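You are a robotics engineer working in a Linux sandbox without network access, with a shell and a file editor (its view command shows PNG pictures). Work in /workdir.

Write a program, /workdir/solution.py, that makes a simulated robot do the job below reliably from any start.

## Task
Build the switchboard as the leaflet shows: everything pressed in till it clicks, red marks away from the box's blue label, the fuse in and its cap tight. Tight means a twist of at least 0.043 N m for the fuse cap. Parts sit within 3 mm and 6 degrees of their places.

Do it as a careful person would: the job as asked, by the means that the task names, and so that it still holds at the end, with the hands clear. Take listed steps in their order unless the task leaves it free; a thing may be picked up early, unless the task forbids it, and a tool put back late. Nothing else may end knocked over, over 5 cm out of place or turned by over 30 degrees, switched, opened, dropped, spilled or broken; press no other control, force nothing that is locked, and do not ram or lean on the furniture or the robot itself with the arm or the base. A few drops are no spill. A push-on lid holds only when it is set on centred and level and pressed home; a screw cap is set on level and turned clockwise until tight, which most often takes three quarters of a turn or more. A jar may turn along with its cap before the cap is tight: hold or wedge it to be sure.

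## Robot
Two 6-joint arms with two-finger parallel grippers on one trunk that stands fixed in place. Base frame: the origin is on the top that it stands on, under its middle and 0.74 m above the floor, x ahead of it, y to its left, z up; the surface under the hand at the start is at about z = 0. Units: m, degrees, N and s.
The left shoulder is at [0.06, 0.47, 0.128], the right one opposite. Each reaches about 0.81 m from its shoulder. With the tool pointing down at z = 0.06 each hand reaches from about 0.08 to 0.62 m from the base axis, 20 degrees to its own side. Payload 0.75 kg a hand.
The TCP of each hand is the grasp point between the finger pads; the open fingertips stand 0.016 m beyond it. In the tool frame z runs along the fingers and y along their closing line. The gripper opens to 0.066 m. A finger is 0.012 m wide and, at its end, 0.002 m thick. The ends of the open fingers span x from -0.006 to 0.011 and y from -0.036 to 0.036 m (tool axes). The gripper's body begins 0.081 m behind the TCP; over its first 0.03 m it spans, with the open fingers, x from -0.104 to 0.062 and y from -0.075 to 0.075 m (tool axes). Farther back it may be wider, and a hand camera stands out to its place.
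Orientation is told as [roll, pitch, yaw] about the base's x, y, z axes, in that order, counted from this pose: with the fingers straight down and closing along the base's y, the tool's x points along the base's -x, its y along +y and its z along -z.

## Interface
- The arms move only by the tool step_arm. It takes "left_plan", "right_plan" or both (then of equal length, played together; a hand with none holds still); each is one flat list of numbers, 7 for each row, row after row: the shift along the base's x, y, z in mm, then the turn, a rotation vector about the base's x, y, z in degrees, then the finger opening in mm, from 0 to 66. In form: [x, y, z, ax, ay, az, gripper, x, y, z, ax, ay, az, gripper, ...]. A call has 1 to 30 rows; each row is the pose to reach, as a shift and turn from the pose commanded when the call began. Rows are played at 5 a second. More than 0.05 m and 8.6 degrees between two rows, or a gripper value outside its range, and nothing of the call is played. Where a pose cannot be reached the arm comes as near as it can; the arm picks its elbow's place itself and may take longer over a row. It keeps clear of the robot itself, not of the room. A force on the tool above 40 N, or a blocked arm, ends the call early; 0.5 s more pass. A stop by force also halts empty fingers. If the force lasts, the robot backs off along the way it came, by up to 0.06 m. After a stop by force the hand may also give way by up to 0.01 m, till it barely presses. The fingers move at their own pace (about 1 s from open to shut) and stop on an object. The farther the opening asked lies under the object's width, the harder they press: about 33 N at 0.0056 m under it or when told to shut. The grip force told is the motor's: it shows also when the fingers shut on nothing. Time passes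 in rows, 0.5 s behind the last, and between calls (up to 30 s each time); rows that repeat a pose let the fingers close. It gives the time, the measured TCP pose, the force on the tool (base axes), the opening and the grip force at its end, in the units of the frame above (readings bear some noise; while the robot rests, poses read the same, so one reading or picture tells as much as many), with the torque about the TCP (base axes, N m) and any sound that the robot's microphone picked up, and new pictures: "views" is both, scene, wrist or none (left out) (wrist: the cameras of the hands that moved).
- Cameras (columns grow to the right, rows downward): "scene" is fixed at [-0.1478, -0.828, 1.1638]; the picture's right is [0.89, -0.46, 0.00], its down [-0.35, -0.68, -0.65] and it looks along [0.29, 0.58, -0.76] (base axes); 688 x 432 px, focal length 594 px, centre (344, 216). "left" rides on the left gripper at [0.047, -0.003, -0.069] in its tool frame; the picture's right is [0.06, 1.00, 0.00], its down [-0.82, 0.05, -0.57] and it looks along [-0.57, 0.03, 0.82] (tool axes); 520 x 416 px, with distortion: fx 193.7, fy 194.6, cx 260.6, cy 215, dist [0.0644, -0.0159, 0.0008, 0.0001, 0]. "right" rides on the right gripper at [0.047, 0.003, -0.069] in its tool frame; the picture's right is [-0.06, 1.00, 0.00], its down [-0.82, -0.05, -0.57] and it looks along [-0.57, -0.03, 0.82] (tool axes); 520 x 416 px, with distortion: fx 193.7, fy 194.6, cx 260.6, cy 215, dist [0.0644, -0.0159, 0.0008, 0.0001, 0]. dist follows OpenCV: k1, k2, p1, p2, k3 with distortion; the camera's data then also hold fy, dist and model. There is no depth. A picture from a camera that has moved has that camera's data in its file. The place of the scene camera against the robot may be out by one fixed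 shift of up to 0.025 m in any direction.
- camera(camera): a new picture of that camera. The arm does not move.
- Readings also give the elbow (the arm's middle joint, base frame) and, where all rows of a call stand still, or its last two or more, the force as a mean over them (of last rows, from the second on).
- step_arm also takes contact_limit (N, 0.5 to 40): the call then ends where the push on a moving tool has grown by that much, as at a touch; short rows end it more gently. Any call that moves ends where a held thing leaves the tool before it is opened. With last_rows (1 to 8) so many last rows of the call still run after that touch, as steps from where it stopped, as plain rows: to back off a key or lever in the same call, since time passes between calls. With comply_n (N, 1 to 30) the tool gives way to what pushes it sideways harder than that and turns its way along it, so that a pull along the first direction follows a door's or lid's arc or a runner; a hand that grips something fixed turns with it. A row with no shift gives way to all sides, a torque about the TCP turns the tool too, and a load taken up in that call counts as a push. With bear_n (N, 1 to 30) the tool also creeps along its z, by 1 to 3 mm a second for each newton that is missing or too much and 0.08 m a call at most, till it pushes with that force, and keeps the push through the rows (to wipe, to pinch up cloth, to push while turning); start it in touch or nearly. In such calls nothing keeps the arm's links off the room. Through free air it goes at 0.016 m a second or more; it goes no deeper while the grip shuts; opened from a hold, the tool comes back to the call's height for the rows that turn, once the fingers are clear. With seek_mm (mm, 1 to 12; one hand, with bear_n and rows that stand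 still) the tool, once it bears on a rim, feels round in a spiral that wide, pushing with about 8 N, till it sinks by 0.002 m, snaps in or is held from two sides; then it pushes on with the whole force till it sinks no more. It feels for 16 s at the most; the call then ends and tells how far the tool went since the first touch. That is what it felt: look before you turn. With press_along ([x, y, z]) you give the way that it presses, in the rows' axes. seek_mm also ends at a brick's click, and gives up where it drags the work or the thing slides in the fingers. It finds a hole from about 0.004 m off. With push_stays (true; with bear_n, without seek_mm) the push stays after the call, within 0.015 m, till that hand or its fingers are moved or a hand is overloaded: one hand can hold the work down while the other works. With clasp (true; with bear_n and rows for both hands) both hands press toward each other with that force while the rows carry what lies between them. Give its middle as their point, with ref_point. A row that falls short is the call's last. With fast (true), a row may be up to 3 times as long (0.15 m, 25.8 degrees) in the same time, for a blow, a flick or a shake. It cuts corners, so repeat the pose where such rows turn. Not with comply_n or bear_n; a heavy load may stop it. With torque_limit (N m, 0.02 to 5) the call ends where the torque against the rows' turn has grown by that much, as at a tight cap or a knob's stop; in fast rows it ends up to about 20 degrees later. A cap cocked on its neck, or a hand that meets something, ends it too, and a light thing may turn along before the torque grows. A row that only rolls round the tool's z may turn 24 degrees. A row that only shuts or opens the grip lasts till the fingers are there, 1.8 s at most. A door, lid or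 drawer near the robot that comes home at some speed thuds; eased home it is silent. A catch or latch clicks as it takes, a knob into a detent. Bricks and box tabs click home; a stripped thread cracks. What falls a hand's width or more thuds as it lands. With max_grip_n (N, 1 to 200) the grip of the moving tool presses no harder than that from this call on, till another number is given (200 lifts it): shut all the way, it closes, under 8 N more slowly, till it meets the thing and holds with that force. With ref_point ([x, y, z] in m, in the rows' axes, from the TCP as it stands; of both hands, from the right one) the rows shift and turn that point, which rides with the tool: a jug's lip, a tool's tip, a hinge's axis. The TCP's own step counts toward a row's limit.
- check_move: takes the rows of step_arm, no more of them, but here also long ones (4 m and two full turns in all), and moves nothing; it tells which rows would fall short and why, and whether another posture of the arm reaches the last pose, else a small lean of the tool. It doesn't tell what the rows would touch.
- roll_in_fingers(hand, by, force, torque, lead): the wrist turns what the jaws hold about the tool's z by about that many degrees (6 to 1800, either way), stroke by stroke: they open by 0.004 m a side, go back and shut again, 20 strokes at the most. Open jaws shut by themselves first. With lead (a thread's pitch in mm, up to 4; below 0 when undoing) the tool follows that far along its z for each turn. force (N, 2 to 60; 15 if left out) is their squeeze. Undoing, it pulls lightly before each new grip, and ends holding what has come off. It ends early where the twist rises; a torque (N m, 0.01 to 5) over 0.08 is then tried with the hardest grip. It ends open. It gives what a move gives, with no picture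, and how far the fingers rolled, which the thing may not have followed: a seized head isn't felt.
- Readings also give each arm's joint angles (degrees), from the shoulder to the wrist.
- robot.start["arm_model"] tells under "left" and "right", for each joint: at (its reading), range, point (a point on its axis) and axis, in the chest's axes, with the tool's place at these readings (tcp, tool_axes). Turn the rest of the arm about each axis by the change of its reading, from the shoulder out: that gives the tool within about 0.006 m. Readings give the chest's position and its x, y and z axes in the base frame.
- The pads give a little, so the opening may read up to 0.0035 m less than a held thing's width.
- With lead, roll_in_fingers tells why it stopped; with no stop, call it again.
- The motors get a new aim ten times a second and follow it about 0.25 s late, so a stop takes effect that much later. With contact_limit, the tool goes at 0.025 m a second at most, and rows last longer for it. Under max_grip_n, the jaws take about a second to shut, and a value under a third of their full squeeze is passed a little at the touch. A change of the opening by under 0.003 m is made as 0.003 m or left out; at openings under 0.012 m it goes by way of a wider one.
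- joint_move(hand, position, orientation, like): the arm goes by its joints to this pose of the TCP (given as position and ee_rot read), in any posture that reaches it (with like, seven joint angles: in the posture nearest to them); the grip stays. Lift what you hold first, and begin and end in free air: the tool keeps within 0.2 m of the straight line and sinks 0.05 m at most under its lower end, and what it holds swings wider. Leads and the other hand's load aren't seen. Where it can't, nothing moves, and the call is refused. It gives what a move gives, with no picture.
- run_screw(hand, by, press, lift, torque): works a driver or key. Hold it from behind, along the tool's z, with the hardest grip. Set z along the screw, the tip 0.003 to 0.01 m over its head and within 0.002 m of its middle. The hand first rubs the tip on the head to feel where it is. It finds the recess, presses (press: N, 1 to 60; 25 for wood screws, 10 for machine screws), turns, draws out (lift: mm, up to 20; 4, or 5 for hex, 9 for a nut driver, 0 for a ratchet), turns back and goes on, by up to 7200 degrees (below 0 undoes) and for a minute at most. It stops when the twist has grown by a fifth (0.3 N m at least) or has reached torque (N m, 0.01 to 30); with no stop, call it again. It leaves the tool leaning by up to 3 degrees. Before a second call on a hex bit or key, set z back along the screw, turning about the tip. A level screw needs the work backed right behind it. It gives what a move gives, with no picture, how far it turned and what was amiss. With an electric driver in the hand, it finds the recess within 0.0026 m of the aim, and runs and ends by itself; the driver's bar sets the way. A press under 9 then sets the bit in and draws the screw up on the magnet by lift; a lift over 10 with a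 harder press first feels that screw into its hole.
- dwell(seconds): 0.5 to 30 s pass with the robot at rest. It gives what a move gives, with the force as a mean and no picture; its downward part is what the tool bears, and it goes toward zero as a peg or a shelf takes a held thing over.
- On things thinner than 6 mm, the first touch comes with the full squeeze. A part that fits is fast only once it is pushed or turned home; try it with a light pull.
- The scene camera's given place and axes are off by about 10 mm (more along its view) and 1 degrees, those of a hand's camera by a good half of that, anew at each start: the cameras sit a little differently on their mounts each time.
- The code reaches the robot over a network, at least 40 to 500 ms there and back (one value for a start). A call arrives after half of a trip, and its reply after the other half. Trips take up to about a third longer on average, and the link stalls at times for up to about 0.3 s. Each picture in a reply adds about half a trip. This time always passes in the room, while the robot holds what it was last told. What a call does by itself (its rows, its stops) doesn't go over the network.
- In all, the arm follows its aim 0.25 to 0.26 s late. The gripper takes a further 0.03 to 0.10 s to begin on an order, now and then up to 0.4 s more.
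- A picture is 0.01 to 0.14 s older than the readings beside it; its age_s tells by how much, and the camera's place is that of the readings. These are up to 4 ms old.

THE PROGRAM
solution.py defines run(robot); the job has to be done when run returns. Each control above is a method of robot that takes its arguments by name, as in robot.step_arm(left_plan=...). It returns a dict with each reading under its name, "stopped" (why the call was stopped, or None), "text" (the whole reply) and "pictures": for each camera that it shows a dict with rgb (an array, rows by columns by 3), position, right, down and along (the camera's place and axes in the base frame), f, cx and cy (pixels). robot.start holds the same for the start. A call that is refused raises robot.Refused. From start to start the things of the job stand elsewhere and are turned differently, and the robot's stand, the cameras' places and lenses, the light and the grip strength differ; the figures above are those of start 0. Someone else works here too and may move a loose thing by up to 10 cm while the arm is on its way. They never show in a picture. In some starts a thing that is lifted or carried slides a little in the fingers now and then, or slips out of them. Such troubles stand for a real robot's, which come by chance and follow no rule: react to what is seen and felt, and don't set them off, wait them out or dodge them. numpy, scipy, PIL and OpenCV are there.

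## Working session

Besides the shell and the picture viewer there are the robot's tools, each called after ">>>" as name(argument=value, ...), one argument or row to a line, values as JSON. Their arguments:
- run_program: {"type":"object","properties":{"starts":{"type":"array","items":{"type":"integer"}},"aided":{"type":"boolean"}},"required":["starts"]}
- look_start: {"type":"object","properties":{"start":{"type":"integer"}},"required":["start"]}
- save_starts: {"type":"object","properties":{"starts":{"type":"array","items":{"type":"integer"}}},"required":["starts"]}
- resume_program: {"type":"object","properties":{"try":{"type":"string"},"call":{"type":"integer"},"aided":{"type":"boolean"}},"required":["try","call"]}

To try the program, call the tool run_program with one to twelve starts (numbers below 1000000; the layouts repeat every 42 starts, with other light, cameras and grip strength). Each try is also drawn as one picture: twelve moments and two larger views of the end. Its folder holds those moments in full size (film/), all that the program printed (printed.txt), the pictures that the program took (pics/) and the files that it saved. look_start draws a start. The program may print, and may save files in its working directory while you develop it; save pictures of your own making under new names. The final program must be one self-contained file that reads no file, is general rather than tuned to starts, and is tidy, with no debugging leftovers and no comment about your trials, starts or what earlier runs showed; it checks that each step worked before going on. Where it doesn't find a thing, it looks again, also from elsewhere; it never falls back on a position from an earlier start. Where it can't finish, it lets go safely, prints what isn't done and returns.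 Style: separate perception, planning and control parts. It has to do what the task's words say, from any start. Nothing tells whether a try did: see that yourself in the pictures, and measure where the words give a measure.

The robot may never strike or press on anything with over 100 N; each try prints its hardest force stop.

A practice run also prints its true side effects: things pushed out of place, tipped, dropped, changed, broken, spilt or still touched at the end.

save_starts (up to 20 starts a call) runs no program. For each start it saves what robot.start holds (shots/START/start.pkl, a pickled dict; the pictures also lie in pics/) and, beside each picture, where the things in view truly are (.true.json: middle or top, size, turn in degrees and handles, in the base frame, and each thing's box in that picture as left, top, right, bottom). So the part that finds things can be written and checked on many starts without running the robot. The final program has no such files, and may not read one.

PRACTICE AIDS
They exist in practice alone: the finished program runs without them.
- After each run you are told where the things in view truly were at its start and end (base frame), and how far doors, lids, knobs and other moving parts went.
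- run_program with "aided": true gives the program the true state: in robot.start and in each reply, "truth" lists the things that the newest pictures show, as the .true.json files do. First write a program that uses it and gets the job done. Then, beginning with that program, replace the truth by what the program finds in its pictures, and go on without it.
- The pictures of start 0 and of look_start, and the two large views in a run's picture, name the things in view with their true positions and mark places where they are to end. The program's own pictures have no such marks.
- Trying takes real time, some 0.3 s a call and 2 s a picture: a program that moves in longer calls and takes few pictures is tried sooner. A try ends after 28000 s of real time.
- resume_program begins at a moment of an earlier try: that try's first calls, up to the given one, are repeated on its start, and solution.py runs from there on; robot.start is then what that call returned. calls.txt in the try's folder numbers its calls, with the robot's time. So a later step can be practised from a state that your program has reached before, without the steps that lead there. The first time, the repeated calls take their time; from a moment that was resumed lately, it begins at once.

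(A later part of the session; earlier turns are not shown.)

>>> run_program(
  starts=[410,411,412,413,414,415,416,417,418,419,420,421],
)

```text
start 410: the program ran to its end; ended at 3003 s after 1406 calls; force stops 0; side effects: none; picture: runs/063_start410/film.png
truly, at the start (base frame, m): switchboard box middle [0.35, -0.237, 0.02], turned -82.0 degrees; cartridge fuse middle [0.474, -0.446, 0.021], turned -110.0 degrees; switch module middle [0.522, -0.241, 0.011], turned -157.0 degrees; socket module middle [0.164, -0.202, 0.016], turned 107.0 degrees; switch module middle [0.296, 0.064, 0.011], turned -103.0 degrees; socket module middle [0.519, -0.372, 0.016], turned -170.0 degrees; fuse holder module middle [0.518, -0.131, 0.011], turned 164.0 degrees; pilot light module middle [0.186, -0.12, 0.01], turned 169.0 degrees; switch module middle [0.196, -0.007, 0.011], turned -59.0 degrees; bell push module middle [0.36, -0.063, 0.01], turned 144.0 degrees; fan regulator module middle [0.268, -0.454, 0.021], turned 11.0 degrees; regulator knob middle [0.157, -0.33, 0.008], turned -169.0 degrees; fuse cap middle [0.272, -0.383, 0.009], turned 148.0 degrees; cover frame middle [0.424, 0.074, 0.004], turned 28.0 degrees; cover frame middle [0.146, -0.609, 0.004], turned 39.0 degrees; lamp finial middle [0.4, 0.425, 0.024], turned -90.0 degrees
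truly, at the end (base frame, m): switchboard box middle [0.35, -0.238, 0.02], turned -83.0 degrees; switch module middle [0.309, -0.231, 0.037], turned -83.0 degrees; socket module middle [0.394, -0.278, 0.034], turned -83.0 degrees; switch module middle [0.389, -0.244, 0.036], turned -83.0 degrees; socket module middle [0.386, -0.211, 0.034], turned -83.0 degrees; fuse holder module middle [0.304, -0.187, 0.036], turned -83.0 degrees; pilot light module middle [0.306, -0.209, 0.034], turned -83.0 degrees; switch module middle [0.381, -0.177, 0.036], turned -83.0 degrees; bell push module middle [0.312, -0.254, 0.035], turned -83.0 degrees; fan regulator module middle [0.316, -0.287, 0.039], turned -83.0 degrees; regulator knob middle [0.316, -0.287, 0.058], turned -85.0 degrees; fuse cap middle [0.304, -0.186, 0.058], turned 93.0 degrees; cover frame middle [0.311, -0.242, 0.044], turned -83.0 degrees; cover frame middle [0.388, -0.233, 0.044], turned -83.0 degrees; lamp oil bowl middle [0.38, 0.315, 0.012], turned -90.0 degrees; fuse block middle [0.473, -0.445, 0.008], turned -110.0 degrees

start 411: the program ran to its end; ended at 2412 s after 1640 calls; force stops 0; side effects: none; picture: runs/063_start411/film.png
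truly, at the start (base frame, m): switchboard box middle [0.394, -0.023, 0.02], turned -179.0 degrees; cartridge fuse middle [0.432, -0.279, 0.021], turned -96.0 degrees; switch module middle [0.266, -0.216, 0.011], turned 125.0 degrees; socket module middle [0.352, -0.231, 0.016], turned -103.0 degrees; switch module middle [0.202, 0.337, 0.011], turned -120.0 degrees; socket module middle [0.243, -0.054, 0.016], turned -165.0 degrees; fuse holder module middle [0.265, 0.057, 0.011], turned 178.0 degrees; pilot light module middle [0.31, 0.346, 0.01], turned -1.0 degrees; switch module middle [0.135, 0.052, 0.011], turned -139.0 degrees; bell push module middle [0.39, 0.267, 0.01], turned -30.0 degrees; fan regulator module middle [0.457, -0.367, 0.021], turned 20.0 degrees; regulator knob middle [0.346, -0.157, 0.008], turned 44.0 degrees; fuse cap middle [0.132, -0.238, 0.009], turned -67.0 degrees; cover frame middle [0.313, 0.137, 0.004], turned 9.0 degrees; cover frame middle [0.2, -0.502, 0.004], turned 111.0 degrees; fuse block middle [0.432, -0.279, 0.008], turned -96.0 degrees
truly, at the end (base frame, m): switchboard box middle [0.39, -0.021, 0.02], turned -177.0 degrees; switch module middle [0.448, -0.056, 0.035], turned -177.0 degrees; socket module middle [0.414, -0.058, 0.034], turned -177.0 degrees; switch module middle [0.399, 0.019, 0.036], turned -177.0 degrees; socket module middle [0.347, -0.062, 0.034], turned -177.0 degrees; fuse holder module middle [0.444, 0.021, 0.036], turned -177.0 degrees; pilot light module middle [0.421, 0.02, 0.035], turned -177.0 degrees; switch module middle [0.38, -0.06, 0.036], turned -177.0 degrees; bell push module middle [0.376, 0.018, 0.035], turned -177.0 degrees; fan regulator module middle [0.343, 0.016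, 0.039], turned -177.0 degrees; regulator knob middle [0.343, 0.016, 0.058], turned -175.0 degrees; fuse cap middle [0.444, 0.021, 0.058], turned 49.0 degrees; cover frame middle [0.388, 0.018, 0.044], turned 3.0 degrees; cover frame middle [0.392, -0.06, 0.044], turned 3.0 degrees; long lamp stem middle [0.21, 0.55, 0.04], turned -90.0 degrees; lamp oil bowl middle [0.33, 0.465, 0.012], turned -90.0 degrees

start 412: the program ran to its end; ended at 1769 s after 1093 calls; force stops 0; side effects: none; picture: runs/063_start412/film.png
truly, at the start (base frame, m): switchboard box middle [0.301, -0.056, 0.02], turned -90.0 degrees; cartridge fuse middle [0.281, -0.232, 0.021], turned -66.0 degrees; switch module middle [0.155, -0.138, 0.011], turned -73.0 degrees; socket module middle [0.438, -0.154, 0.016], turned -27.0 degrees; switch module middle [0.361, 0.308, 0.011], turned -5.0 degrees; socket module middle [0.378, -0.447, 0.016], turned -144.0 degrees; fuse holder module middle [0.218, 0.175, 0.011], turned 128.0 degrees; pilot light module middle [0.261, 0.092, 0.01], turned 120.0 degrees; switch module middle [0.115, 0.211, 0.011], turned 16.0 degrees; bell push module middle [0.447, 0.005, 0.01], turned 76.0 degrees; fan regulator module middle [0.188, -0.341, 0.021], turned -170.0 degrees; regulator knob middle [0.12, -0.334, 0.008], turned -162.0 degrees; fuse cap middle [0.13, -0.07, 0.009], turned -102.0 degrees; cover frame middle [0.392, 0.175, 0.004], turned 57.0 degrees; cover frame middle [0.398, -0.285, 0.004], turned -113.0 degrees; fuse block middle [0.281, -0.232, 0.008], turned -66.0 degrees
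truly, at the end (base frame, m): switchboard box middle [0.3, -0.055, 0.02], turned -90.0 degrees; switch module middle [0.338, 0.001, 0.035], turned -90.0 degrees; socket module middle [0.339, -0.1, 0.034], turned -90.0 degrees; switch module middle [0.339, -0.067, 0.036], turned -90.0 degrees; socket module middle [0.339, -0.033, 0.034], turned -90.0 degrees; fuse holder module middle [0.26, 0.001, 0.036], turned -90.0 degrees; pilot light module middle [0.26, -0.022, 0.034], turned 90.0 degrees; switch module middle [0.261, -0.044, 0.036], turned -90.0 degrees; bell push module middle [0.26, -0.067, 0.035], turned -90.0 degrees; fan regulator module middle [0.261, -0.1, 0.039], turned -90.0 degrees; regulator knob middle [0.261, -0.1, 0.058], turned -89.0 degrees; fuse cap middle [0.26, 0.001, 0.058], turned 42.0 degrees; cover frame middle [0.261, -0.055, 0.044], turned 90.0 degrees; cover frame middle [0.339, -0.055, 0.044], turned -90.0 degrees; long lamp stem middle [0.21, 0.55, 0.04], turned -90.0 degrees; lamp oil bowl middle [0.33, 0.465, 0.012], turned -90.0 degrees

start 413: the program ran to its end; ended at 1694 s after 969 calls; force stops 0; side effects: none; picture: runs/063_start413/film.png
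truly, at the start (base frame, m): switchboard box middle [0.435, -0.138, 0.02], turned -16.0 degrees; cartridge fuse middle [0.448, -0.403, 0.021], turned -102.0 degrees; switch module middle [0.271, -0.212, 0.011], turned -70.0 degrees; socket module middle [0.271, -0.362, 0.016], turned 102.0 degrees; switch module middle [0.389, 0.092, 0.011], turned 175.0 degrees; socket module middle [0.498, -0.32, 0.016], turned -120.0 degrees; fuse holder module middle [0.303, 0.074, 0.011], turned 119.0 degrees; pilot light module middle [0.386, 0.185, 0.01], turned -18.0 degrees; switch module middle [0.506, 0.068, 0.011], turned -84.0 degrees; bell push module middle [0.288, 0.278, 0.01], turned -34.0 degrees; fan regulator module middle [0.252, -0.028, 0.021], turned -24.0 degrees; regulator knob middle [0.18, 0.027, 0.008], turned -59.0 degrees; fuse cap middle [0.122, -0.163, 0.009], turned -38.0 degrees; cover frame middle [0.531, 0.217, 0.004], turned -104.0 degrees; cover frame middle [0.278, -0.483, 0.004], turned 163.0 degrees; fuse block middle [0.448, -0.403, 0.008], turned -102.0 degrees
truly, at the end (base frame, m): switchboard box middle [0.434, -0.145, 0.02], turned -23.0 degrees; switch module middle [0.397, -0.087, 0.036], turned -23.0 degrees; socket module middle [0.428, -0.1, 0.034], turned -22.0 degrees; switch module middle [0.46, -0.113, 0.036], turned -23.0 degrees; socket module middle [0.491, -0.126, 0.034], turned -23.0 degrees; fuse holder module middle [0.367, -0.16, 0.036], turned -23.0 degrees; pilot light module middle [0.388, -0.168, 0.035], turned 157.0 degrees; switch module middle [0.409, -0.177, 0.036], turned -23.0 degrees; bell push module middle [0.429, -0.186, 0.035], turned -23.0 degrees; fan regulator module middle [0.461, -0.198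, 0.039], turned -23.0 degrees; regulator knob middle [0.461, -0.198, 0.058], turned -23.0 degrees; fuse cap middle [0.367, -0.16, 0.058], turned 80.0 degrees; cover frame middle [0.419, -0.181, 0.044], turned 157.0 degrees; cover frame middle [0.449, -0.109, 0.044], turned 157.0 degrees; long lamp stem middle [0.26, 0.5, 0.04], turned -90.0 degrees; wide lamp collar middle [0.26, 0.42, 0.006], turned -90.0 degrees

start 414: the program ran to its end; ended at 2297 s after 1086 calls; force stops 0; side effects: none; picture: runs/063_start414/film.png
truly, at the start (base frame, m): switchboard box middle [0.365, -0.165, 0.02], turned 91.0 degrees; cartridge fuse middle [0.348, -0.405, 0.021], turned -83.0 degrees; switch module middle [0.465, 0.044, 0.011], turned 74.0 degrees; socket module middle [0.147, -0.118, 0.016], turned -124.0 degrees; switch module middle [0.226, -0.185, 0.011], turned 146.0 degrees; socket module middle [0.392, -0.014, 0.016], turned 174.0 degrees; fuse holder module middle [0.247, 0.126, 0.011], turned -115.0 degrees; pilot light module middle [0.319, 0.193, 0.01], turned 42.0 degrees; switch module middle [0.354, 0.291, 0.011], turned -81.0 degrees; bell push module middle [0.236, 0.009, 0.01], turned -44.0 degrees; fan regulator module middle [0.288, -0.474, 0.021], turned -92.0 degrees; regulator knob middle [0.268, -0.291, 0.008], turned 4.0 degrees; fuse cap middle [0.455, -0.044, 0.009], turned -81.0 degrees; cover frame middle [0.508, 0.221, 0.004], turned -155.0 degrees; cover frame middle [0.415, -0.314, 0.004], turned 177.0 degrees; fuse block middle [0.348, -0.405, 0.008], turned -83.0 degrees
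truly, at the end (base frame, m): switchboard box middle [0.364, -0.167, 0.02], turned 90.0 degrees; switch module middle [0.325, -0.156, 0.036], turned 90.0 degrees; socket module middle [0.325, -0.189, 0.034], turned 90.0 degrees; switch module middle [0.325, -0.223, 0.036], turned 90.0 degrees; socket module middle [0.325, -0.122, 0.034], turned 91.0 degrees; fuse holder module middle [0.403, -0.223, 0.036], turned 90.0 degrees; pilot light module middle [0.403, -0.2, 0.034], turned -90.0 degrees; switch module middle [0.403, -0.178, 0.037], turned 90.0 degrees; bell push module middle [0.402, -0.155, 0.035], turned 90.0 degrees; fan regulator module middle [0.403, -0.122, 0.039], turned 90.0 degrees; regulator knob middle [0.403, -0.122, 0.058], turned 87.0 degrees; fuse cap middle [0.403, -0.223, 0.058], turned -140.0 degrees; cover frame middle [0.403, -0.167, 0.044], turned -90.0 degrees; cover frame middle [0.325, -0.167, 0.044], turned -90.0 degrees; long lamp stem middle [0.26, 0.5, 0.04], turned -90.0 degrees; wide lamp collar middle [0.26, 0.42, 0.006], turned -90.0 degrees

start 415: the program ran to its end; ended at 2396 s after 1141 calls; force stops 0; side effects: none; picture: runs/063_start415/film.png
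truly, at the start (base frame, m): switchboard box middle [0.363, 0.073, 0.02], turned 40.0 degrees; cartridge fuse middle [0.307, -0.229, 0.021], turned -87.0 degrees; switch module middle [0.348, 0.408, 0.011], turned 125.0 degrees; socket module middle [0.256, -0.109, 0.016], turned 35.0 degrees; switch module middle [0.054, 0.279, 0.011], turned -166.0 degrees; socket module middle [0.178, -0.163, 0.016], turned -79.0 degrees; fuse holder module middle [0.108, 0.079, 0.011], turned -4.0 degrees; pilot light module middle [0.145, 0.303, 0.01], turned -103.0 degrees; switch module middle [0.158, 0.171, 0.011], turned -112.0 degrees; bell push module middle [0.246, 0.26, 0.01], turned 74.0 degrees; fan regulator module middle [0.217, -0.301, 0.021], turned 148.0 degrees; regulator knob middle [0.447, -0.25, 0.008], turned 1.0 degrees; fuse cap middle [0.396, -0.345, 0.009], turned 109.0 degrees; cover frame middle [0.505, 0.357, 0.004], turned -152.0 degrees; cover frame middle [0.387, -0.14, 0.004], turned -94.0 degrees; fuse block middle [0.307, -0.229, 0.008], turned -87.0 degrees
truly, at the end (base frame, m): switchboard box middle [0.362, 0.07, 0.02], turned 39.0 degrees; switch module middle [0.378, 0.033, 0.035], turned 39.0 degrees; socket module middle [0.372, 0.129, 0.034], turned 39.0 degrees; switch module middle [0.346, 0.107, 0.036], turned 39.0 degrees; socket module middle [0.32, 0.086, 0.034], turned 39.0 degrees; fuse holder module middle [0.343, 0.004, 0.036], turned -141.0 degrees; pilot light module middle [0.36, 0.019, 0.034], turned 39.0 degrees; switch module middle [0.294, 0.065, 0.036], turned 39.0 degrees; bell push module middle [0.395, 0.047, 0.035], turned 39.0 degrees; fan regulator module middle [0.422, 0.068, 0.039], turned 39.0 degrees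; regulator knob middle [0.422, 0.068, 0.058], turned 40.0 degrees; fuse cap middle [0.343, 0.005, 0.058], turned 124.0 degrees; cover frame middle [0.387, 0.04, 0.044], turned 39.0 degrees; cover frame middle [0.337, 0.1, 0.044], turned 39.0 degrees; lamp oil bowl middle [0.33, 0.565, 0.012], turned -90.0 degrees; wide lamp collar middle [0.21, 0.57, 0.006], turned -90.0 degrees

start 416: the program ran to its end; ended at 1767 s after 1039 calls; force stops 0; side effects: none; picture: runs/063_start416/film.png
truly, at the start (base frame, m): switchboard box middle [0.44, -0.001, 0.02], turned -111.0 degrees; cartridge fuse middle [0.418, -0.351, 0.021], turned -100.0 degrees; switch module middle [0.275, 0.23, 0.011], turned -86.0 degrees; socket module middle [0.566, -0.295, 0.016], turned -130.0 degrees; switch module middle [0.269, -0.002, 0.011], turned -59.0 degrees; socket module middle [0.156, 0.086, 0.016], turned 8.0 degrees; fuse holder module middle [0.103, 0.194, 0.011], turned 13.0 degrees; pilot light module middle [0.284, 0.14, 0.01], turned -89.0 degrees; switch module middle [0.277, 0.314, 0.011], turned -124.0 degrees; bell push module middle [0.487, 0.161, 0.01], turned -44.0 degrees; fan regulator module middle [0.291, -0.099, 0.021], turned 20.0 degrees; regulator knob middle [0.347, 0.161, 0.008], turned -128.0 degrees; fuse cap middle [0.278, -0.344, 0.009], turned -47.0 degrees; cover frame middle [0.446, 0.286, 0.004], turned -28.0 degrees; cover frame middle [0.406, -0.264, 0.004], turned 3.0 degrees; fuse block middle [0.418, -0.351, 0.008], turned -100.0 degrees
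truly, at the end (base frame, m): switchboard box middle [0.44, -0.001, 0.02], turned -112.0 degrees; switch module middle [0.408, 0.024, 0.036], turned -112.0 degrees; socket module middle [0.459, -0.057, 0.034], turned -112.0 degrees; switch module middle [0.497, 0.037, 0.035], turned -112.0 degrees; socket module middle [0.485, 0.006, 0.034], turned -112.0 degrees; fuse holder module middle [0.424, 0.066, 0.036], turned -112.0 degrees; pilot light module middle [0.416, 0.045, 0.034], turned 68.0 degrees; switch module middle [0.472, -0.026, 0.035], turned -112.0 degrees; bell push module middle [0.4, 0.003, 0.035], turned -112.0 degrees; fan regulator module middle [0.387, -0.028, 0.039], turned -112.0 degrees; regulator knob middle [0.387, -0.028, 0.058], turned -111.0 degrees; fuse cap middle [0.424, 0.066, 0.058], turned 70.0 degrees; cover frame middle [0.404, 0.014, 0.044], turned 68.0 degrees; cover frame middle [0.476, -0.015, 0.044], turned 68.0 degrees; wide lamp collar middle [0.26, 0.52, 0.006], turned -90.0 degrees; long lamp stem middle [0.26, 0.6, 0.04], turned -90.0 degrees

start 417: the program ran to its end; ended at 1960 s after 1127 calls; force stops 0; side effects: none; picture: runs/063_start417/film.png
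truly, at the start (base frame, m): switchboard box middle [0.298, -0.012, 0.02], turned -171.0 degrees; cartridge fuse middle [0.329, -0.303, 0.021], turned -81.0 degrees; switch module middle [0.368, 0.134, 0.011], turned -6.0 degrees; socket module middle [0.452, -0.03, 0.016], turned 45.0 degrees; switch module middle [0.107, 0.145, 0.011], turned 50.0 degrees; socket module middle [0.22, -0.3, 0.016], turned -6.0 degrees; fuse holder module middle [0.445, 0.174, 0.011], turned -7.0 degrees; pilot light module middle [0.273, 0.199, 0.01], turned -37.0 degrees; switch module middle [0.295, 0.291, 0.011], turned 131.0 degrees; bell push module middle [0.108, 0.058, 0.01], turned 148.0 degrees; fan regulator module middle [0.09, -0.115, 0.021], turned -59.0 degrees; regulator knob middle [0.262, -0.36, 0.008], turned 119.0 degrees; fuse cap middle [0.591, -0.246, 0.009], turned -16.0 degrees; cover frame middle [0.51, 0.319, 0.004], turned 135.0 degrees; cover frame middle [0.422, -0.273, 0.004], turned -97.0 degrees; fuse block middle [0.329, -0.303, 0.008], turned -81.0 degrees
truly, at the end (base frame, m): switchboard box middle [0.298, -0.012, 0.02], turned -172.0 degrees; switch module middle [0.359, -0.043, 0.036], turned -172.0 degrees; socket module middle [0.325, -0.047, 0.034], turned -172.0 degrees; switch module middle [0.292, -0.052, 0.035], turned -172.0 degrees; socket module middle [0.259, -0.057, 0.034], turned -172.0 degrees; fuse holder module middle [0.348, 0.035, 0.036], turned 8.0 degrees; pilot light module middle [0.325, 0.032, 0.034], turned 8.0 degrees; switch module middle [0.303, 0.028, 0.037], turned -172.0 degrees; bell push module middle [0.281, 0.026, 0.035], turned -172.0 degrees; fan regulator module middle [0.248, 0.02, 0.039], turned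 -172.0 degrees; regulator knob middle [0.248, 0.02, 0.058], turned -170.0 degrees; fuse cap middle [0.348, 0.035, 0.058], turned 55.0 degrees; cover frame middle [0.292, 0.027, 0.044], turned 8.0 degrees; cover frame middle [0.303, -0.05, 0.044], turned 8.0 degrees; wide lamp collar middle [0.26, 0.52, 0.006], turned -90.0 degrees; long lamp stem middle [0.26, 0.6, 0.04], turned -90.0 degrees

start 418: the program ran to its end; ended at 1378 s after 639 calls; force stops 0; side effects: none; picture: runs/063_start418/film.png
truly, at the start (base frame, m): switchboard box middle [0.266, 0.144, 0.02], turned -90.0 degrees; cartridge fuse middle [0.204, -0.31, 0.021], turned -65.0 degrees; switch module middle [0.226, 0.282, 0.011], turned 164.0 degrees; socket module middle [0.174, 0.004, 0.016], turned -162.0 degrees; switch module middle [0.1, 0.242, 0.011], turned -81.0 degrees; socket module middle [0.115, -0.246, 0.016], turned -92.0 degrees; fuse holder module middle [0.099, -0.097, 0.011], turned -26.0 degrees; pilot light module middle [0.123, 0.169, 0.01], turned -162.0 degrees; switch module middle [0.069, 0.346, 0.011], turned 90.0 degrees; bell push module middle [0.4, 0.04, 0.01], turned 10.0 degrees; fan regulator module middle [0.191, -0.222, 0.021], turned -172.0 degrees; regulator knob middle [0.321, -0.32, 0.008], turned 42.0 degrees; fuse cap middle [0.135, 0.067, 0.009], turned -67.0 degrees; cover frame middle [0.45, 0.35, 0.004], turned -95.0 degrees; cover frame middle [0.34, -0.225, 0.004], turned -2.0 degrees; switchboard leaflet middle [0.565, 0.011, 0.133], turned -90.0 degrees
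truly, at the end (base frame, m): switchboard box middle [0.266, 0.146, 0.02], turned -89.0 degrees; cartridge fuse middle [0.204, -0.31, 0.021], turned -65.0 degrees; switch module middle [0.305, 0.135, 0.036], turned -90.0 degrees; socket module middle [0.305, 0.168, 0.034], turned -90.0 degrees; switch module middle [0.065, 0.196, 0.011], turned -79.0 degrees; socket module middle [0.306, 0.101, 0.034], turned -89.0 degrees; fuse holder module middle [0.227, 0.201, 0.036], turned -89.0 degrees; pilot light module middle [0.226, 0.179, 0.034], turned -89.0 degrees; switch module middle [0.305, 0.202, 0.035], turned -90.0 degrees; bell push module middle [0.4, 0.04, 0.01], turned 10.0 degrees; fan regulator module middle [0.191, -0.222, 0.021], turned -172.0 degrees; regulator knob middle [0.321, -0.32, 0.008], turned 42.0 degrees; fuse cap middle [0.135, 0.067, 0.009], turned -67.0 degrees; cover frame middle [0.34, -0.225, 0.004], turned -2.0 degrees; lamp oil bowl middle [0.28, 0.565, 0.012], turned -90.0 degrees; wide lamp collar middle [0.16, 0.57, 0.006], turned -90.0 degrees
Stopped: the left arm was stopped on its way. Not done: module 7 (switch), module 8 (bell push), module 9 (regulator), cover frame 1, cover frame 2, knob, fuse, fuse cap

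start 419: the program ran to its end; ended at 1744 s after 1038 calls; force stops 0; side effects: none; picture: runs/063_start419/film.png
truly, at the start (base frame, m): switchboard box middle [0.317, 0.033, 0.02], turned -90.0 degrees; cartridge fuse middle [0.363, -0.297, 0.021], turned -82.0 degrees; switch module middle [0.315, 0.23, 0.011], turned 87.0 degrees; socket module middle [0.241, -0.158, 0.016], turned -82.0 degrees; switch module middle [0.47, 0.116, 0.011], turned 40.0 degrees; socket module middle [0.197, -0.231, 0.016], turned 170.0 degrees; fuse holder module middle [0.159, 0.12, 0.011], turned -114.0 degrees; pilot light module middle [0.464, 0.023, 0.01], turned 144.0 degrees; switch module middle [0.544, 0.362, 0.011], turned -169.0 degrees; bell push module middle [0.055, 0.083, 0.01], turned -81.0 degrees; fan regulator module middle [0.092, -0.197, 0.021], turned -87.0 degrees; regulator knob middle [0.278, -0.308, 0.008], turned 29.0 degrees; fuse cap middle [0.167, 0.005, 0.009], turned -126.0 degrees; cover frame middle [0.428, 0.236, 0.004], turned -49.0 degrees; cover frame middle [0.332, -0.164, 0.004], turned 101.0 degrees; fuse block middle [0.363, -0.297, 0.008], turned -82.0 degrees
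truly, at the end (base frame, m): switchboard box middle [0.316, 0.036, 0.02], turned -91.0 degrees; switch module middle [0.355, 0.025, 0.036], turned -91.0 degrees; socket module middle [0.355, 0.058, 0.034], turned -90.0 degrees; switch module middle [0.355, 0.092, 0.035], turned -91.0 degrees; socket module middle [0.355, -0.009, 0.034], turned -91.0 degrees; fuse holder module middle [0.277, 0.093, 0.036], turned -91.0 degrees; pilot light module middle [0.277, 0.07, 0.034], turned -90.0 degrees; switch module middle [0.277, 0.048, 0.035], turned -91.0 degrees; bell push module middle [0.277, 0.025, 0.035], turned -91.0 degrees; fan regulator module middle [0.277, -0.008, 0.039], turned -91.0 degrees; regulator knob middle [0.277, -0.008, 0.058], turned -91.0 degrees; fuse cap middle [0.277, 0.093, 0.058], turned 52.0 degrees; cover frame middle [0.277, 0.037, 0.044], turned -91.0 degrees; cover frame middle [0.355, 0.036, 0.044], turned 90.0 degrees; lamp oil bowl middle [0.33, 0.565, 0.012], turned -90.0 degrees; wide lamp collar middle [0.21, 0.57, 0.006], turned -90.0 degrees

start 420: the program ran to its end; ended at 1873 s after 1027 calls; force stops 0; side effects: none; picture: runs/063_start420/film.png
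truly, at the start (base frame, m): switchboard box middle [0.332, -0.04, 0.02], turned 91.0 degrees; switch module middle [0.234, 0.292, 0.011], turned -82.0 degrees; socket module middle [0.449, -0.19, 0.016], turned -87.0 degrees; switch module middle [0.141, 0.076, 0.011], turned -34.0 degrees; socket module middle [0.168, -0.017, 0.016], turned -107.0 degrees; fuse holder module middle [0.147, 0.343, 0.011], turned 65.0 degrees; pilot light module middle [0.493, 0.145, 0.01], turned -33.0 degrees; switch module middle [0.238, 0.19, 0.011], turned 123.0 degrees; bell push module middle [0.369, 0.161, 0.01], turned 103.0 degrees; fan regulator module middle [0.215, -0.235, 0.021], turned -55.0 degrees; regulator knob middle [0.456, 0.021, 0.008], turned -1.0 degrees; fuse cap middle [0.33, -0.402, 0.009], turned -46.0 degrees; cover frame middle [0.518, 0.33, 0.004], turned 50.0 degrees; cover frame middle [0.522, -0.355, 0.004], turned 63.0 degrees; fuse block middle [0.336, -0.243, 0.008], turned -86.0 degrees; switchboard leaflet middle [0.669, 0.005, 0.133], turned -90.0 degrees
truly, at the end (base frame, m): switchboard box middle [0.332, -0.04, 0.02], turned 91.0 degrees; cartridge fuse middle [0.372, -0.096, 0.045], turned -167.0 degrees; switch module middle [0.371, -0.051, 0.036], turned 91.0 degrees; socket module middle [0.293, 0.004, 0.034], turned 91.0 degrees; switch module middle [0.293, -0.03, 0.035], turned 91.0 degrees; socket module middle [0.294, -0.064, 0.034], turned 91.0 degrees; fuse holder module middle [0.372, -0.096, 0.036], turned 91.0 degrees; pilot light module middle [0.371, -0.074, 0.034], turned 91.0 degrees; switch module middle [0.294, -0.097, 0.037], turned 91.0 degrees; bell push module middle [0.371, -0.029, 0.035], turned 91.0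 degrees; fan regulator module middle [0.371, 0.005, 0.039], turned 91.0 degrees; regulator knob middle [0.371, 0.005, 0.058], turned 91.0 degrees; fuse cap middle [0.372, -0.096, 0.058], turned -103.0 degrees; cover frame middle [0.371, -0.04, 0.044], turned 91.0 degrees; cover frame middle [0.293, -0.041, 0.044], turned 91.0 degrees; wide lamp collar middle [0.26, 0.52, 0.006], turned -90.0 degrees

start 421: the program ran to its end; ended at 2089 s after 1068 calls; force stops 0; side effects: none; picture: runs/063_start421/film.png
truly, at the start (base frame, m): switchboard box middle [0.249, 0.006, 0.02], turned -87.0 degrees; cartridge fuse middle [0.393, -0.326, 0.021], turned -97.0 degrees; switch module middle [0.106, 0.133, 0.011], turned 75.0 degrees; socket module middle [0.07, -0.23, 0.016], turned 53.0 degrees; switch module middle [0.321, 0.308, 0.011], turned 31.0 degrees; socket module middle [0.231, -0.252, 0.016], turned -7.0 degrees; fuse holder module middle [0.48, 0.174, 0.011], turned -134.0 degrees; pilot light module middle [0.191, 0.152, 0.01], turned 4.0 degrees; switch module middle [0.141, 0.344, 0.011], turned 41.0 degrees; bell push module middle [0.476, 0.269, 0.01], turned 89.0 degrees; fan regulator module middle [0.32, -0.256, 0.021], turned 178.0 degrees; regulator knob middle [0.397, -0.141, 0.008], turned -115.0 degrees; fuse cap middle [0.191, -0.331, 0.009], turned -83.0 degrees; cover frame middle [0.403, 0.003, 0.004], turned 78.0 degrees; cover frame middle [0.507, -0.13, 0.004], turned 95.0 degrees; fuse block middle [0.393, -0.326, 0.008], turned -97.0 degrees
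truly, at the end (base frame, m): switchboard box middle [0.248, 0.008, 0.02], turned -87.0 degrees; switch module middle [0.287, -0.001, 0.035], turned -87.0 degrees; socket module middle [0.286, 0.033, 0.034], turned -87.0 degrees; switch module middle [0.284, 0.067, 0.035], turned -87.0 degrees; socket module middle [0.289, -0.035, 0.034], turned -87.0 degrees; fuse holder module middle [0.206, 0.063, 0.036], turned 93.0 degrees; pilot light module middle [0.207, 0.04, 0.034], turned 93.0 degrees; switch module middle [0.208, 0.018, 0.035], turned -87.0 degrees; bell push module middle [0.21, -0.005, 0.035], turned -87.0 degrees; fan regulator module middle [0.211, -0.038, 0.039], turned -87.0 degrees; regulator knob middle [0.211, -0.038, 0.058], turned -88.0 degrees; fuse cap middle [0.206, 0.063, 0.058], turned 45.0 degrees; cover frame middle [0.287, 0.01, 0.044], turned -87.0 degrees; cover frame middle [0.209, 0.006, 0.044], turned 93.0 degrees; wide lamp collar middle [0.26, 0.52, 0.006], turned -90.0 degrees; long lamp stem middle [0.26, 0.6, 0.04], turned -90.0 degrees
```

```bash
cd /workdir; cat runs/063_start418/printed.txt; wc -l runs/063_start418/calls.txt; tail -40 runs/063_start418/calls.txt | cut -c1-330; ls runs/063_start418 runs/063_start418/pics | tail -30
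```

```text
Stopped: the left arm was stopped on its way. Not done: module 7 (switch), module 8 (bell push), module 9 (regulator), cover frame 1, cover frame 2, knob, fuse, fuse cap
639 runs/063_start418/calls.txt
600 1293.0 s step_arm
601 1294.9 s step_arm
602 1296.1 s step_arm
603 1298.6 s step_arm
604 1300.8 s step_arm
605 1302.0 s step_arm
606 1304.7 s step_arm
607 1307.1 s step_arm
608 1308.3 s step_arm
609 1310.9 s step_arm
610 1313.2 s step_arm
611 1314.5 s step_arm
612 1317.0 s step_arm
613 1319.4 s step_arm
614 1320.6 s step_arm
615 1323.1 s step_arm
616 1325.5 s step_arm
617 1326.8 s step_arm
618 1329.3 s step_arm
619 1331.8 s step_arm
620 1333.0 s step_arm
621 1335.5 s step_arm
622 1338.0 s step_arm
623 1339.2 s step_arm
624 1341.8 s step_arm
625 1344.2 s step_arm
626 1345.4 s step_arm
627 1348.0 s step_arm
628 1350.5 s step_arm
629 1351.7 s step_arm
630 1354.2 s step_arm
631 1356.5 s step_arm
632 1357.7 s step_arm
633 1360.3 s step_arm
634 1362.7 s step_arm
635 1364.0 s step_arm
636 1366.5 s step_arm
637 1367.1 s check_move
638 1373.2 s step_arm
639 1377.6 s step_arm
583_right.json
583_right.png
585_right.json
585_right.png
589_right.json
589_right.png
595_right.json
595_right.png
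600_right.json
600_right.png
609_left.json
609_left.png
611_left.json
611_left.png
615_left.json
615_left.png
618_left.json
618_left.png
620_left.json
620_left.png
633_left.json
633_left.png
636_left.json
636_left.png
639_left.json
639_left.png
651_left.json
651_left.png
656_left.json
656_left.png
```

View /workdir/runs/063_start418/film.png

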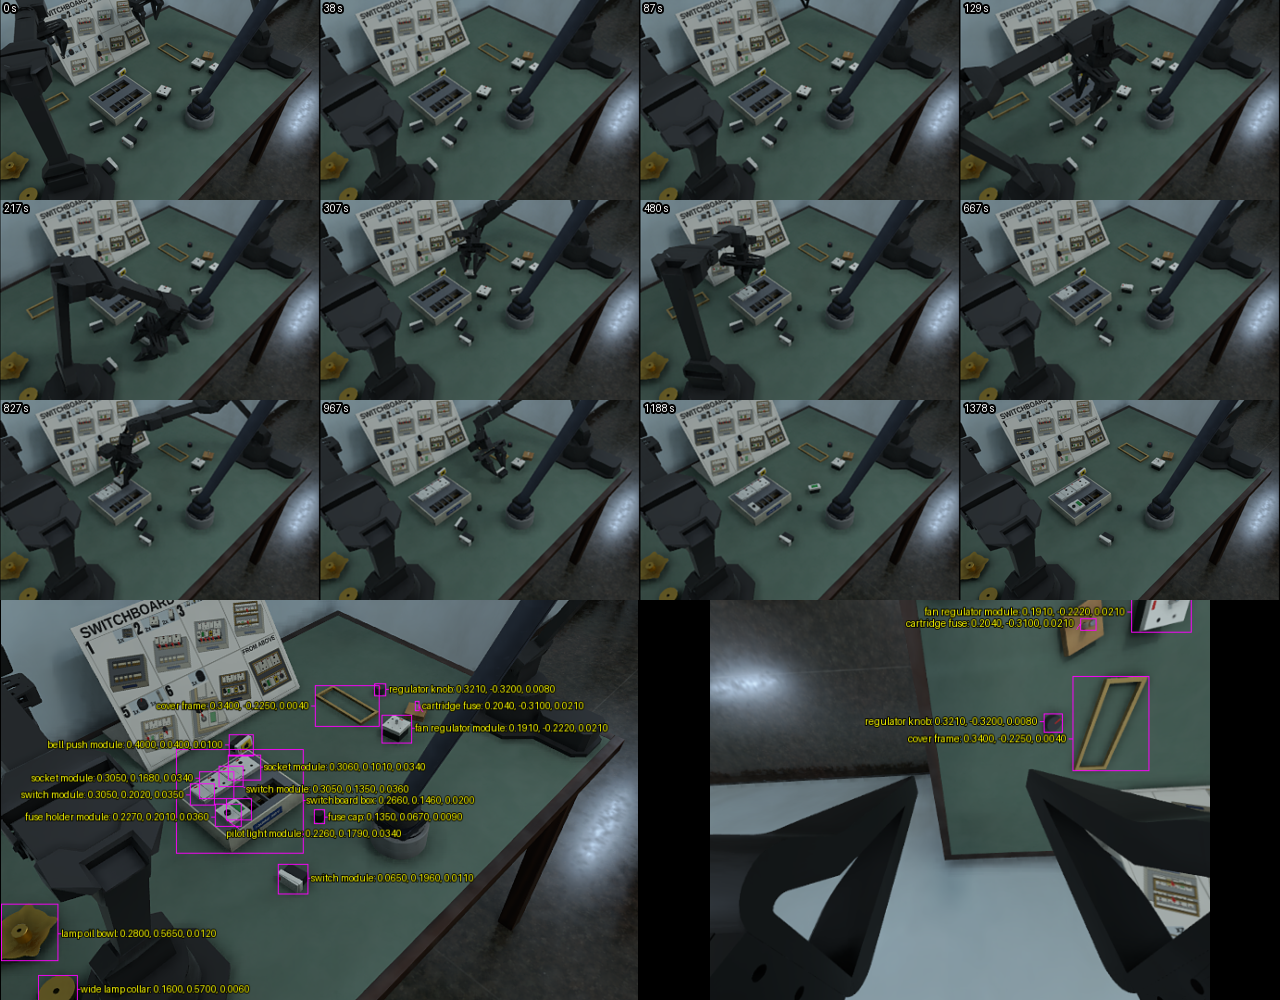

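```bash
cd /workdir; grep -v "step_arm$" runs/063_start418/calls.txt | tail -40 | cut -c1-300; ls runs/063_start418; grep -n "stopped on its way" -B30 -A12 solution.py | head -150
```

```text
412 919.9 s check_move
413 920.4 s check_move
414 920.9 s check_move
423 944.2 s check_move
424 944.7 s check_move
434 969.1 s check_move
435 969.5 s check_move
436 970.1 s check_move
445 989.9 s check_move
446 990.5 s check_move
449 999.4 s check_move
450 1000.0 s check_move
459 1020.3 s check_move
495 1089.2 s check_move
496 1089.7 s check_move
497 1090.1 s check_move
498 1090.6 s check_move
507 1108.3 s check_move
508 1108.7 s check_move
509 1109.2 s check_move
510 1109.6 s check_move
511 1110.2 s check_move
519 1127.3 s check_move
520 1127.8 s check_move
521 1128.2 s check_move
522 1128.8 s check_move
524 1136.0 s check_move
525 1136.5 s check_move
534 1156.8 s check_move
535 1157.3 s check_move
536 1157.8 s check_move
545 1178.2 s check_move
546 1178.8 s check_move
549 1187.5 s check_move
550 1188.1 s check_move
559 1208.8 s check_move
594 1274.0 s check_move
595 1274.6 s check_move
599 1286.0 s check_move
637 1367.1 s check_move
calls.txt
film
film.png
pics
printed.txt
solution.py
2042-        if not forces or self.where(hand)[2, 3] - pose[2, 3] < floor:
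2043-            return False
2044-        for force in forces:
2045-            height = self.where(hand)[2, 3] - pose[2, 3]
2046-            if height < floor:
2047-                break
2048-            push[2] = -force
2049-            went = arm.press(self.world.joints_for(hand, shift(height * Z) @ pose), way, push)
2050-            push[:2] += 0.4 * arm.force[:2]
2051-            if arm.clicks > clicks or not went:
2052-                break
2053-        arm.press(self.world.joints_for(hand, shift((self.where(hand)[2, 3] - pose[2, 3]) * Z) @ pose), 0)
2054-        return arm.clicks > clicks
2055-
2056-    def change_to(self, hand):
2057-        """Gets the other hand out of this one's way."""
2058-        if self.busy not in (None, hand):
2059-            self.travel(self.busy, PARKED[self.busy])
2060-        self.busy = hand
2061-
2062-    def travel(self, hand, pose):
2063-        """Takes the hand round the obstacles to a pose."""
2064-        self.change_to(hand)
2065-        arm = self.arms[hand]
2066-        width = arm.jaws - JAW_ROOM if self.load is None else self.width
2067-        for _ in range(2):
2068-            paths = self.planner.routes(hand, arm.joints, pose, width, self.load)
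2069-            path = next((path for path in paths if self.clears_body(hand, path, arm.jaws)), paths[0])
2070-            if self.follow(hand, path, free=True):
2071-                return
2072:        raise Trouble(f'the {hand} arm was stopped on its way')
2073-
2074-    def clears_body(self, hand, path, opening):
2075-        """Asks the robot about a path of joint angles that comes near its own body."""
2076-        arm, path = self.arms[hand], np.array(path)
2077-        if not near_the_body(chain(hand, path)[0]):
2078-            return True
2079-        rows = np.reshape(arm.rows(arm.aim(path[::-len(path) // 30][::-1], 0)), (-1, 7))
2080-        rows[:, 6] = opening
2081-        text = self.robot.check_move(**{f'{hand}_plan': rows.ravel().tolist()})['text']
2082-        return 'body' not in text
2083-
2084-    def reachable(self, hand, pose, width):
```

```bash
cd /workdir; wc -l src/*; cat dev/build.py; cat dev/n dev/pp
```

```text
    37 src/00_head.py
   147 src/10_geometry.py
   187 src/20_parts.py
   469 src/30_vision.py
   548 src/35_world.py
   461 src/40_planning.py
   119 src/50_control.py
   558 src/55_skills.py
   253 src/60_job.py
  2779 total
import glob,sys
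def source(dev=True,job=None):
    fs=sorted(glob.glob('/workdir/src/[0-9]*.py')); t='\n\n'.join(open(f).read() for f in fs)
    if not dev: return ''.join(l for l in t.splitlines(True) if not l.rstrip().endswith('#D'))
    return "import os; os.environ['OMP_NUM_THREADS']=os.environ['OPENBLAS_NUM_THREADS']='1'\n"+t+(open(job).read() if job else '')+'\n'+open('/workdir/dev/devtail.py').read()
if __name__=='__main__':
    a=sys.argv[1:]; t=source(a[:1]!=['final'],a[0] if a and a[0]!='final' else None); compile(t,'solution.py','exec'); open('/workdir/solution.py','w').write(t); print(t.count('\n'),'lines')
#!/bin/bash
awk -v a=$2 -v b=$3 -F'[][ ]' '$2>=a && $2<b' /workdir/runs/$1/notes.txt | grep -v "route\|check\|  mark " | cut -c1-${4:-170}
#!/usr/bin/env python
import cv2,pickle,numpy as np,sys
L=pickle.load(open(f'/workdir/runs/{sys.argv[1]}/log.pkl','rb'))
ks=np.array([k for k,(n,kw,r) in enumerate(L) if k and r.get('pictures')]); out=[]
for a in sys.argv[2:]:
    k=ks[np.abs(ks-int(a)).argmin()]; p=list(L[k][2]['pictures'].values())[0]; im=cv2.imdecode(p['rgb'],1)[...,::-1].copy(); cv2.putText(im,str(k),(5,20),0,0.7,(255,255,255),2); out.append(im)
n=3 if len(out)>4 else 2
out+=[out[0]*0]*(-len(out)%n)
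cv2.imwrite('/workdir/m1.png',np.vstack([np.hstack(out[i:i+n]) for i in range(0,len(out),n)]))
```

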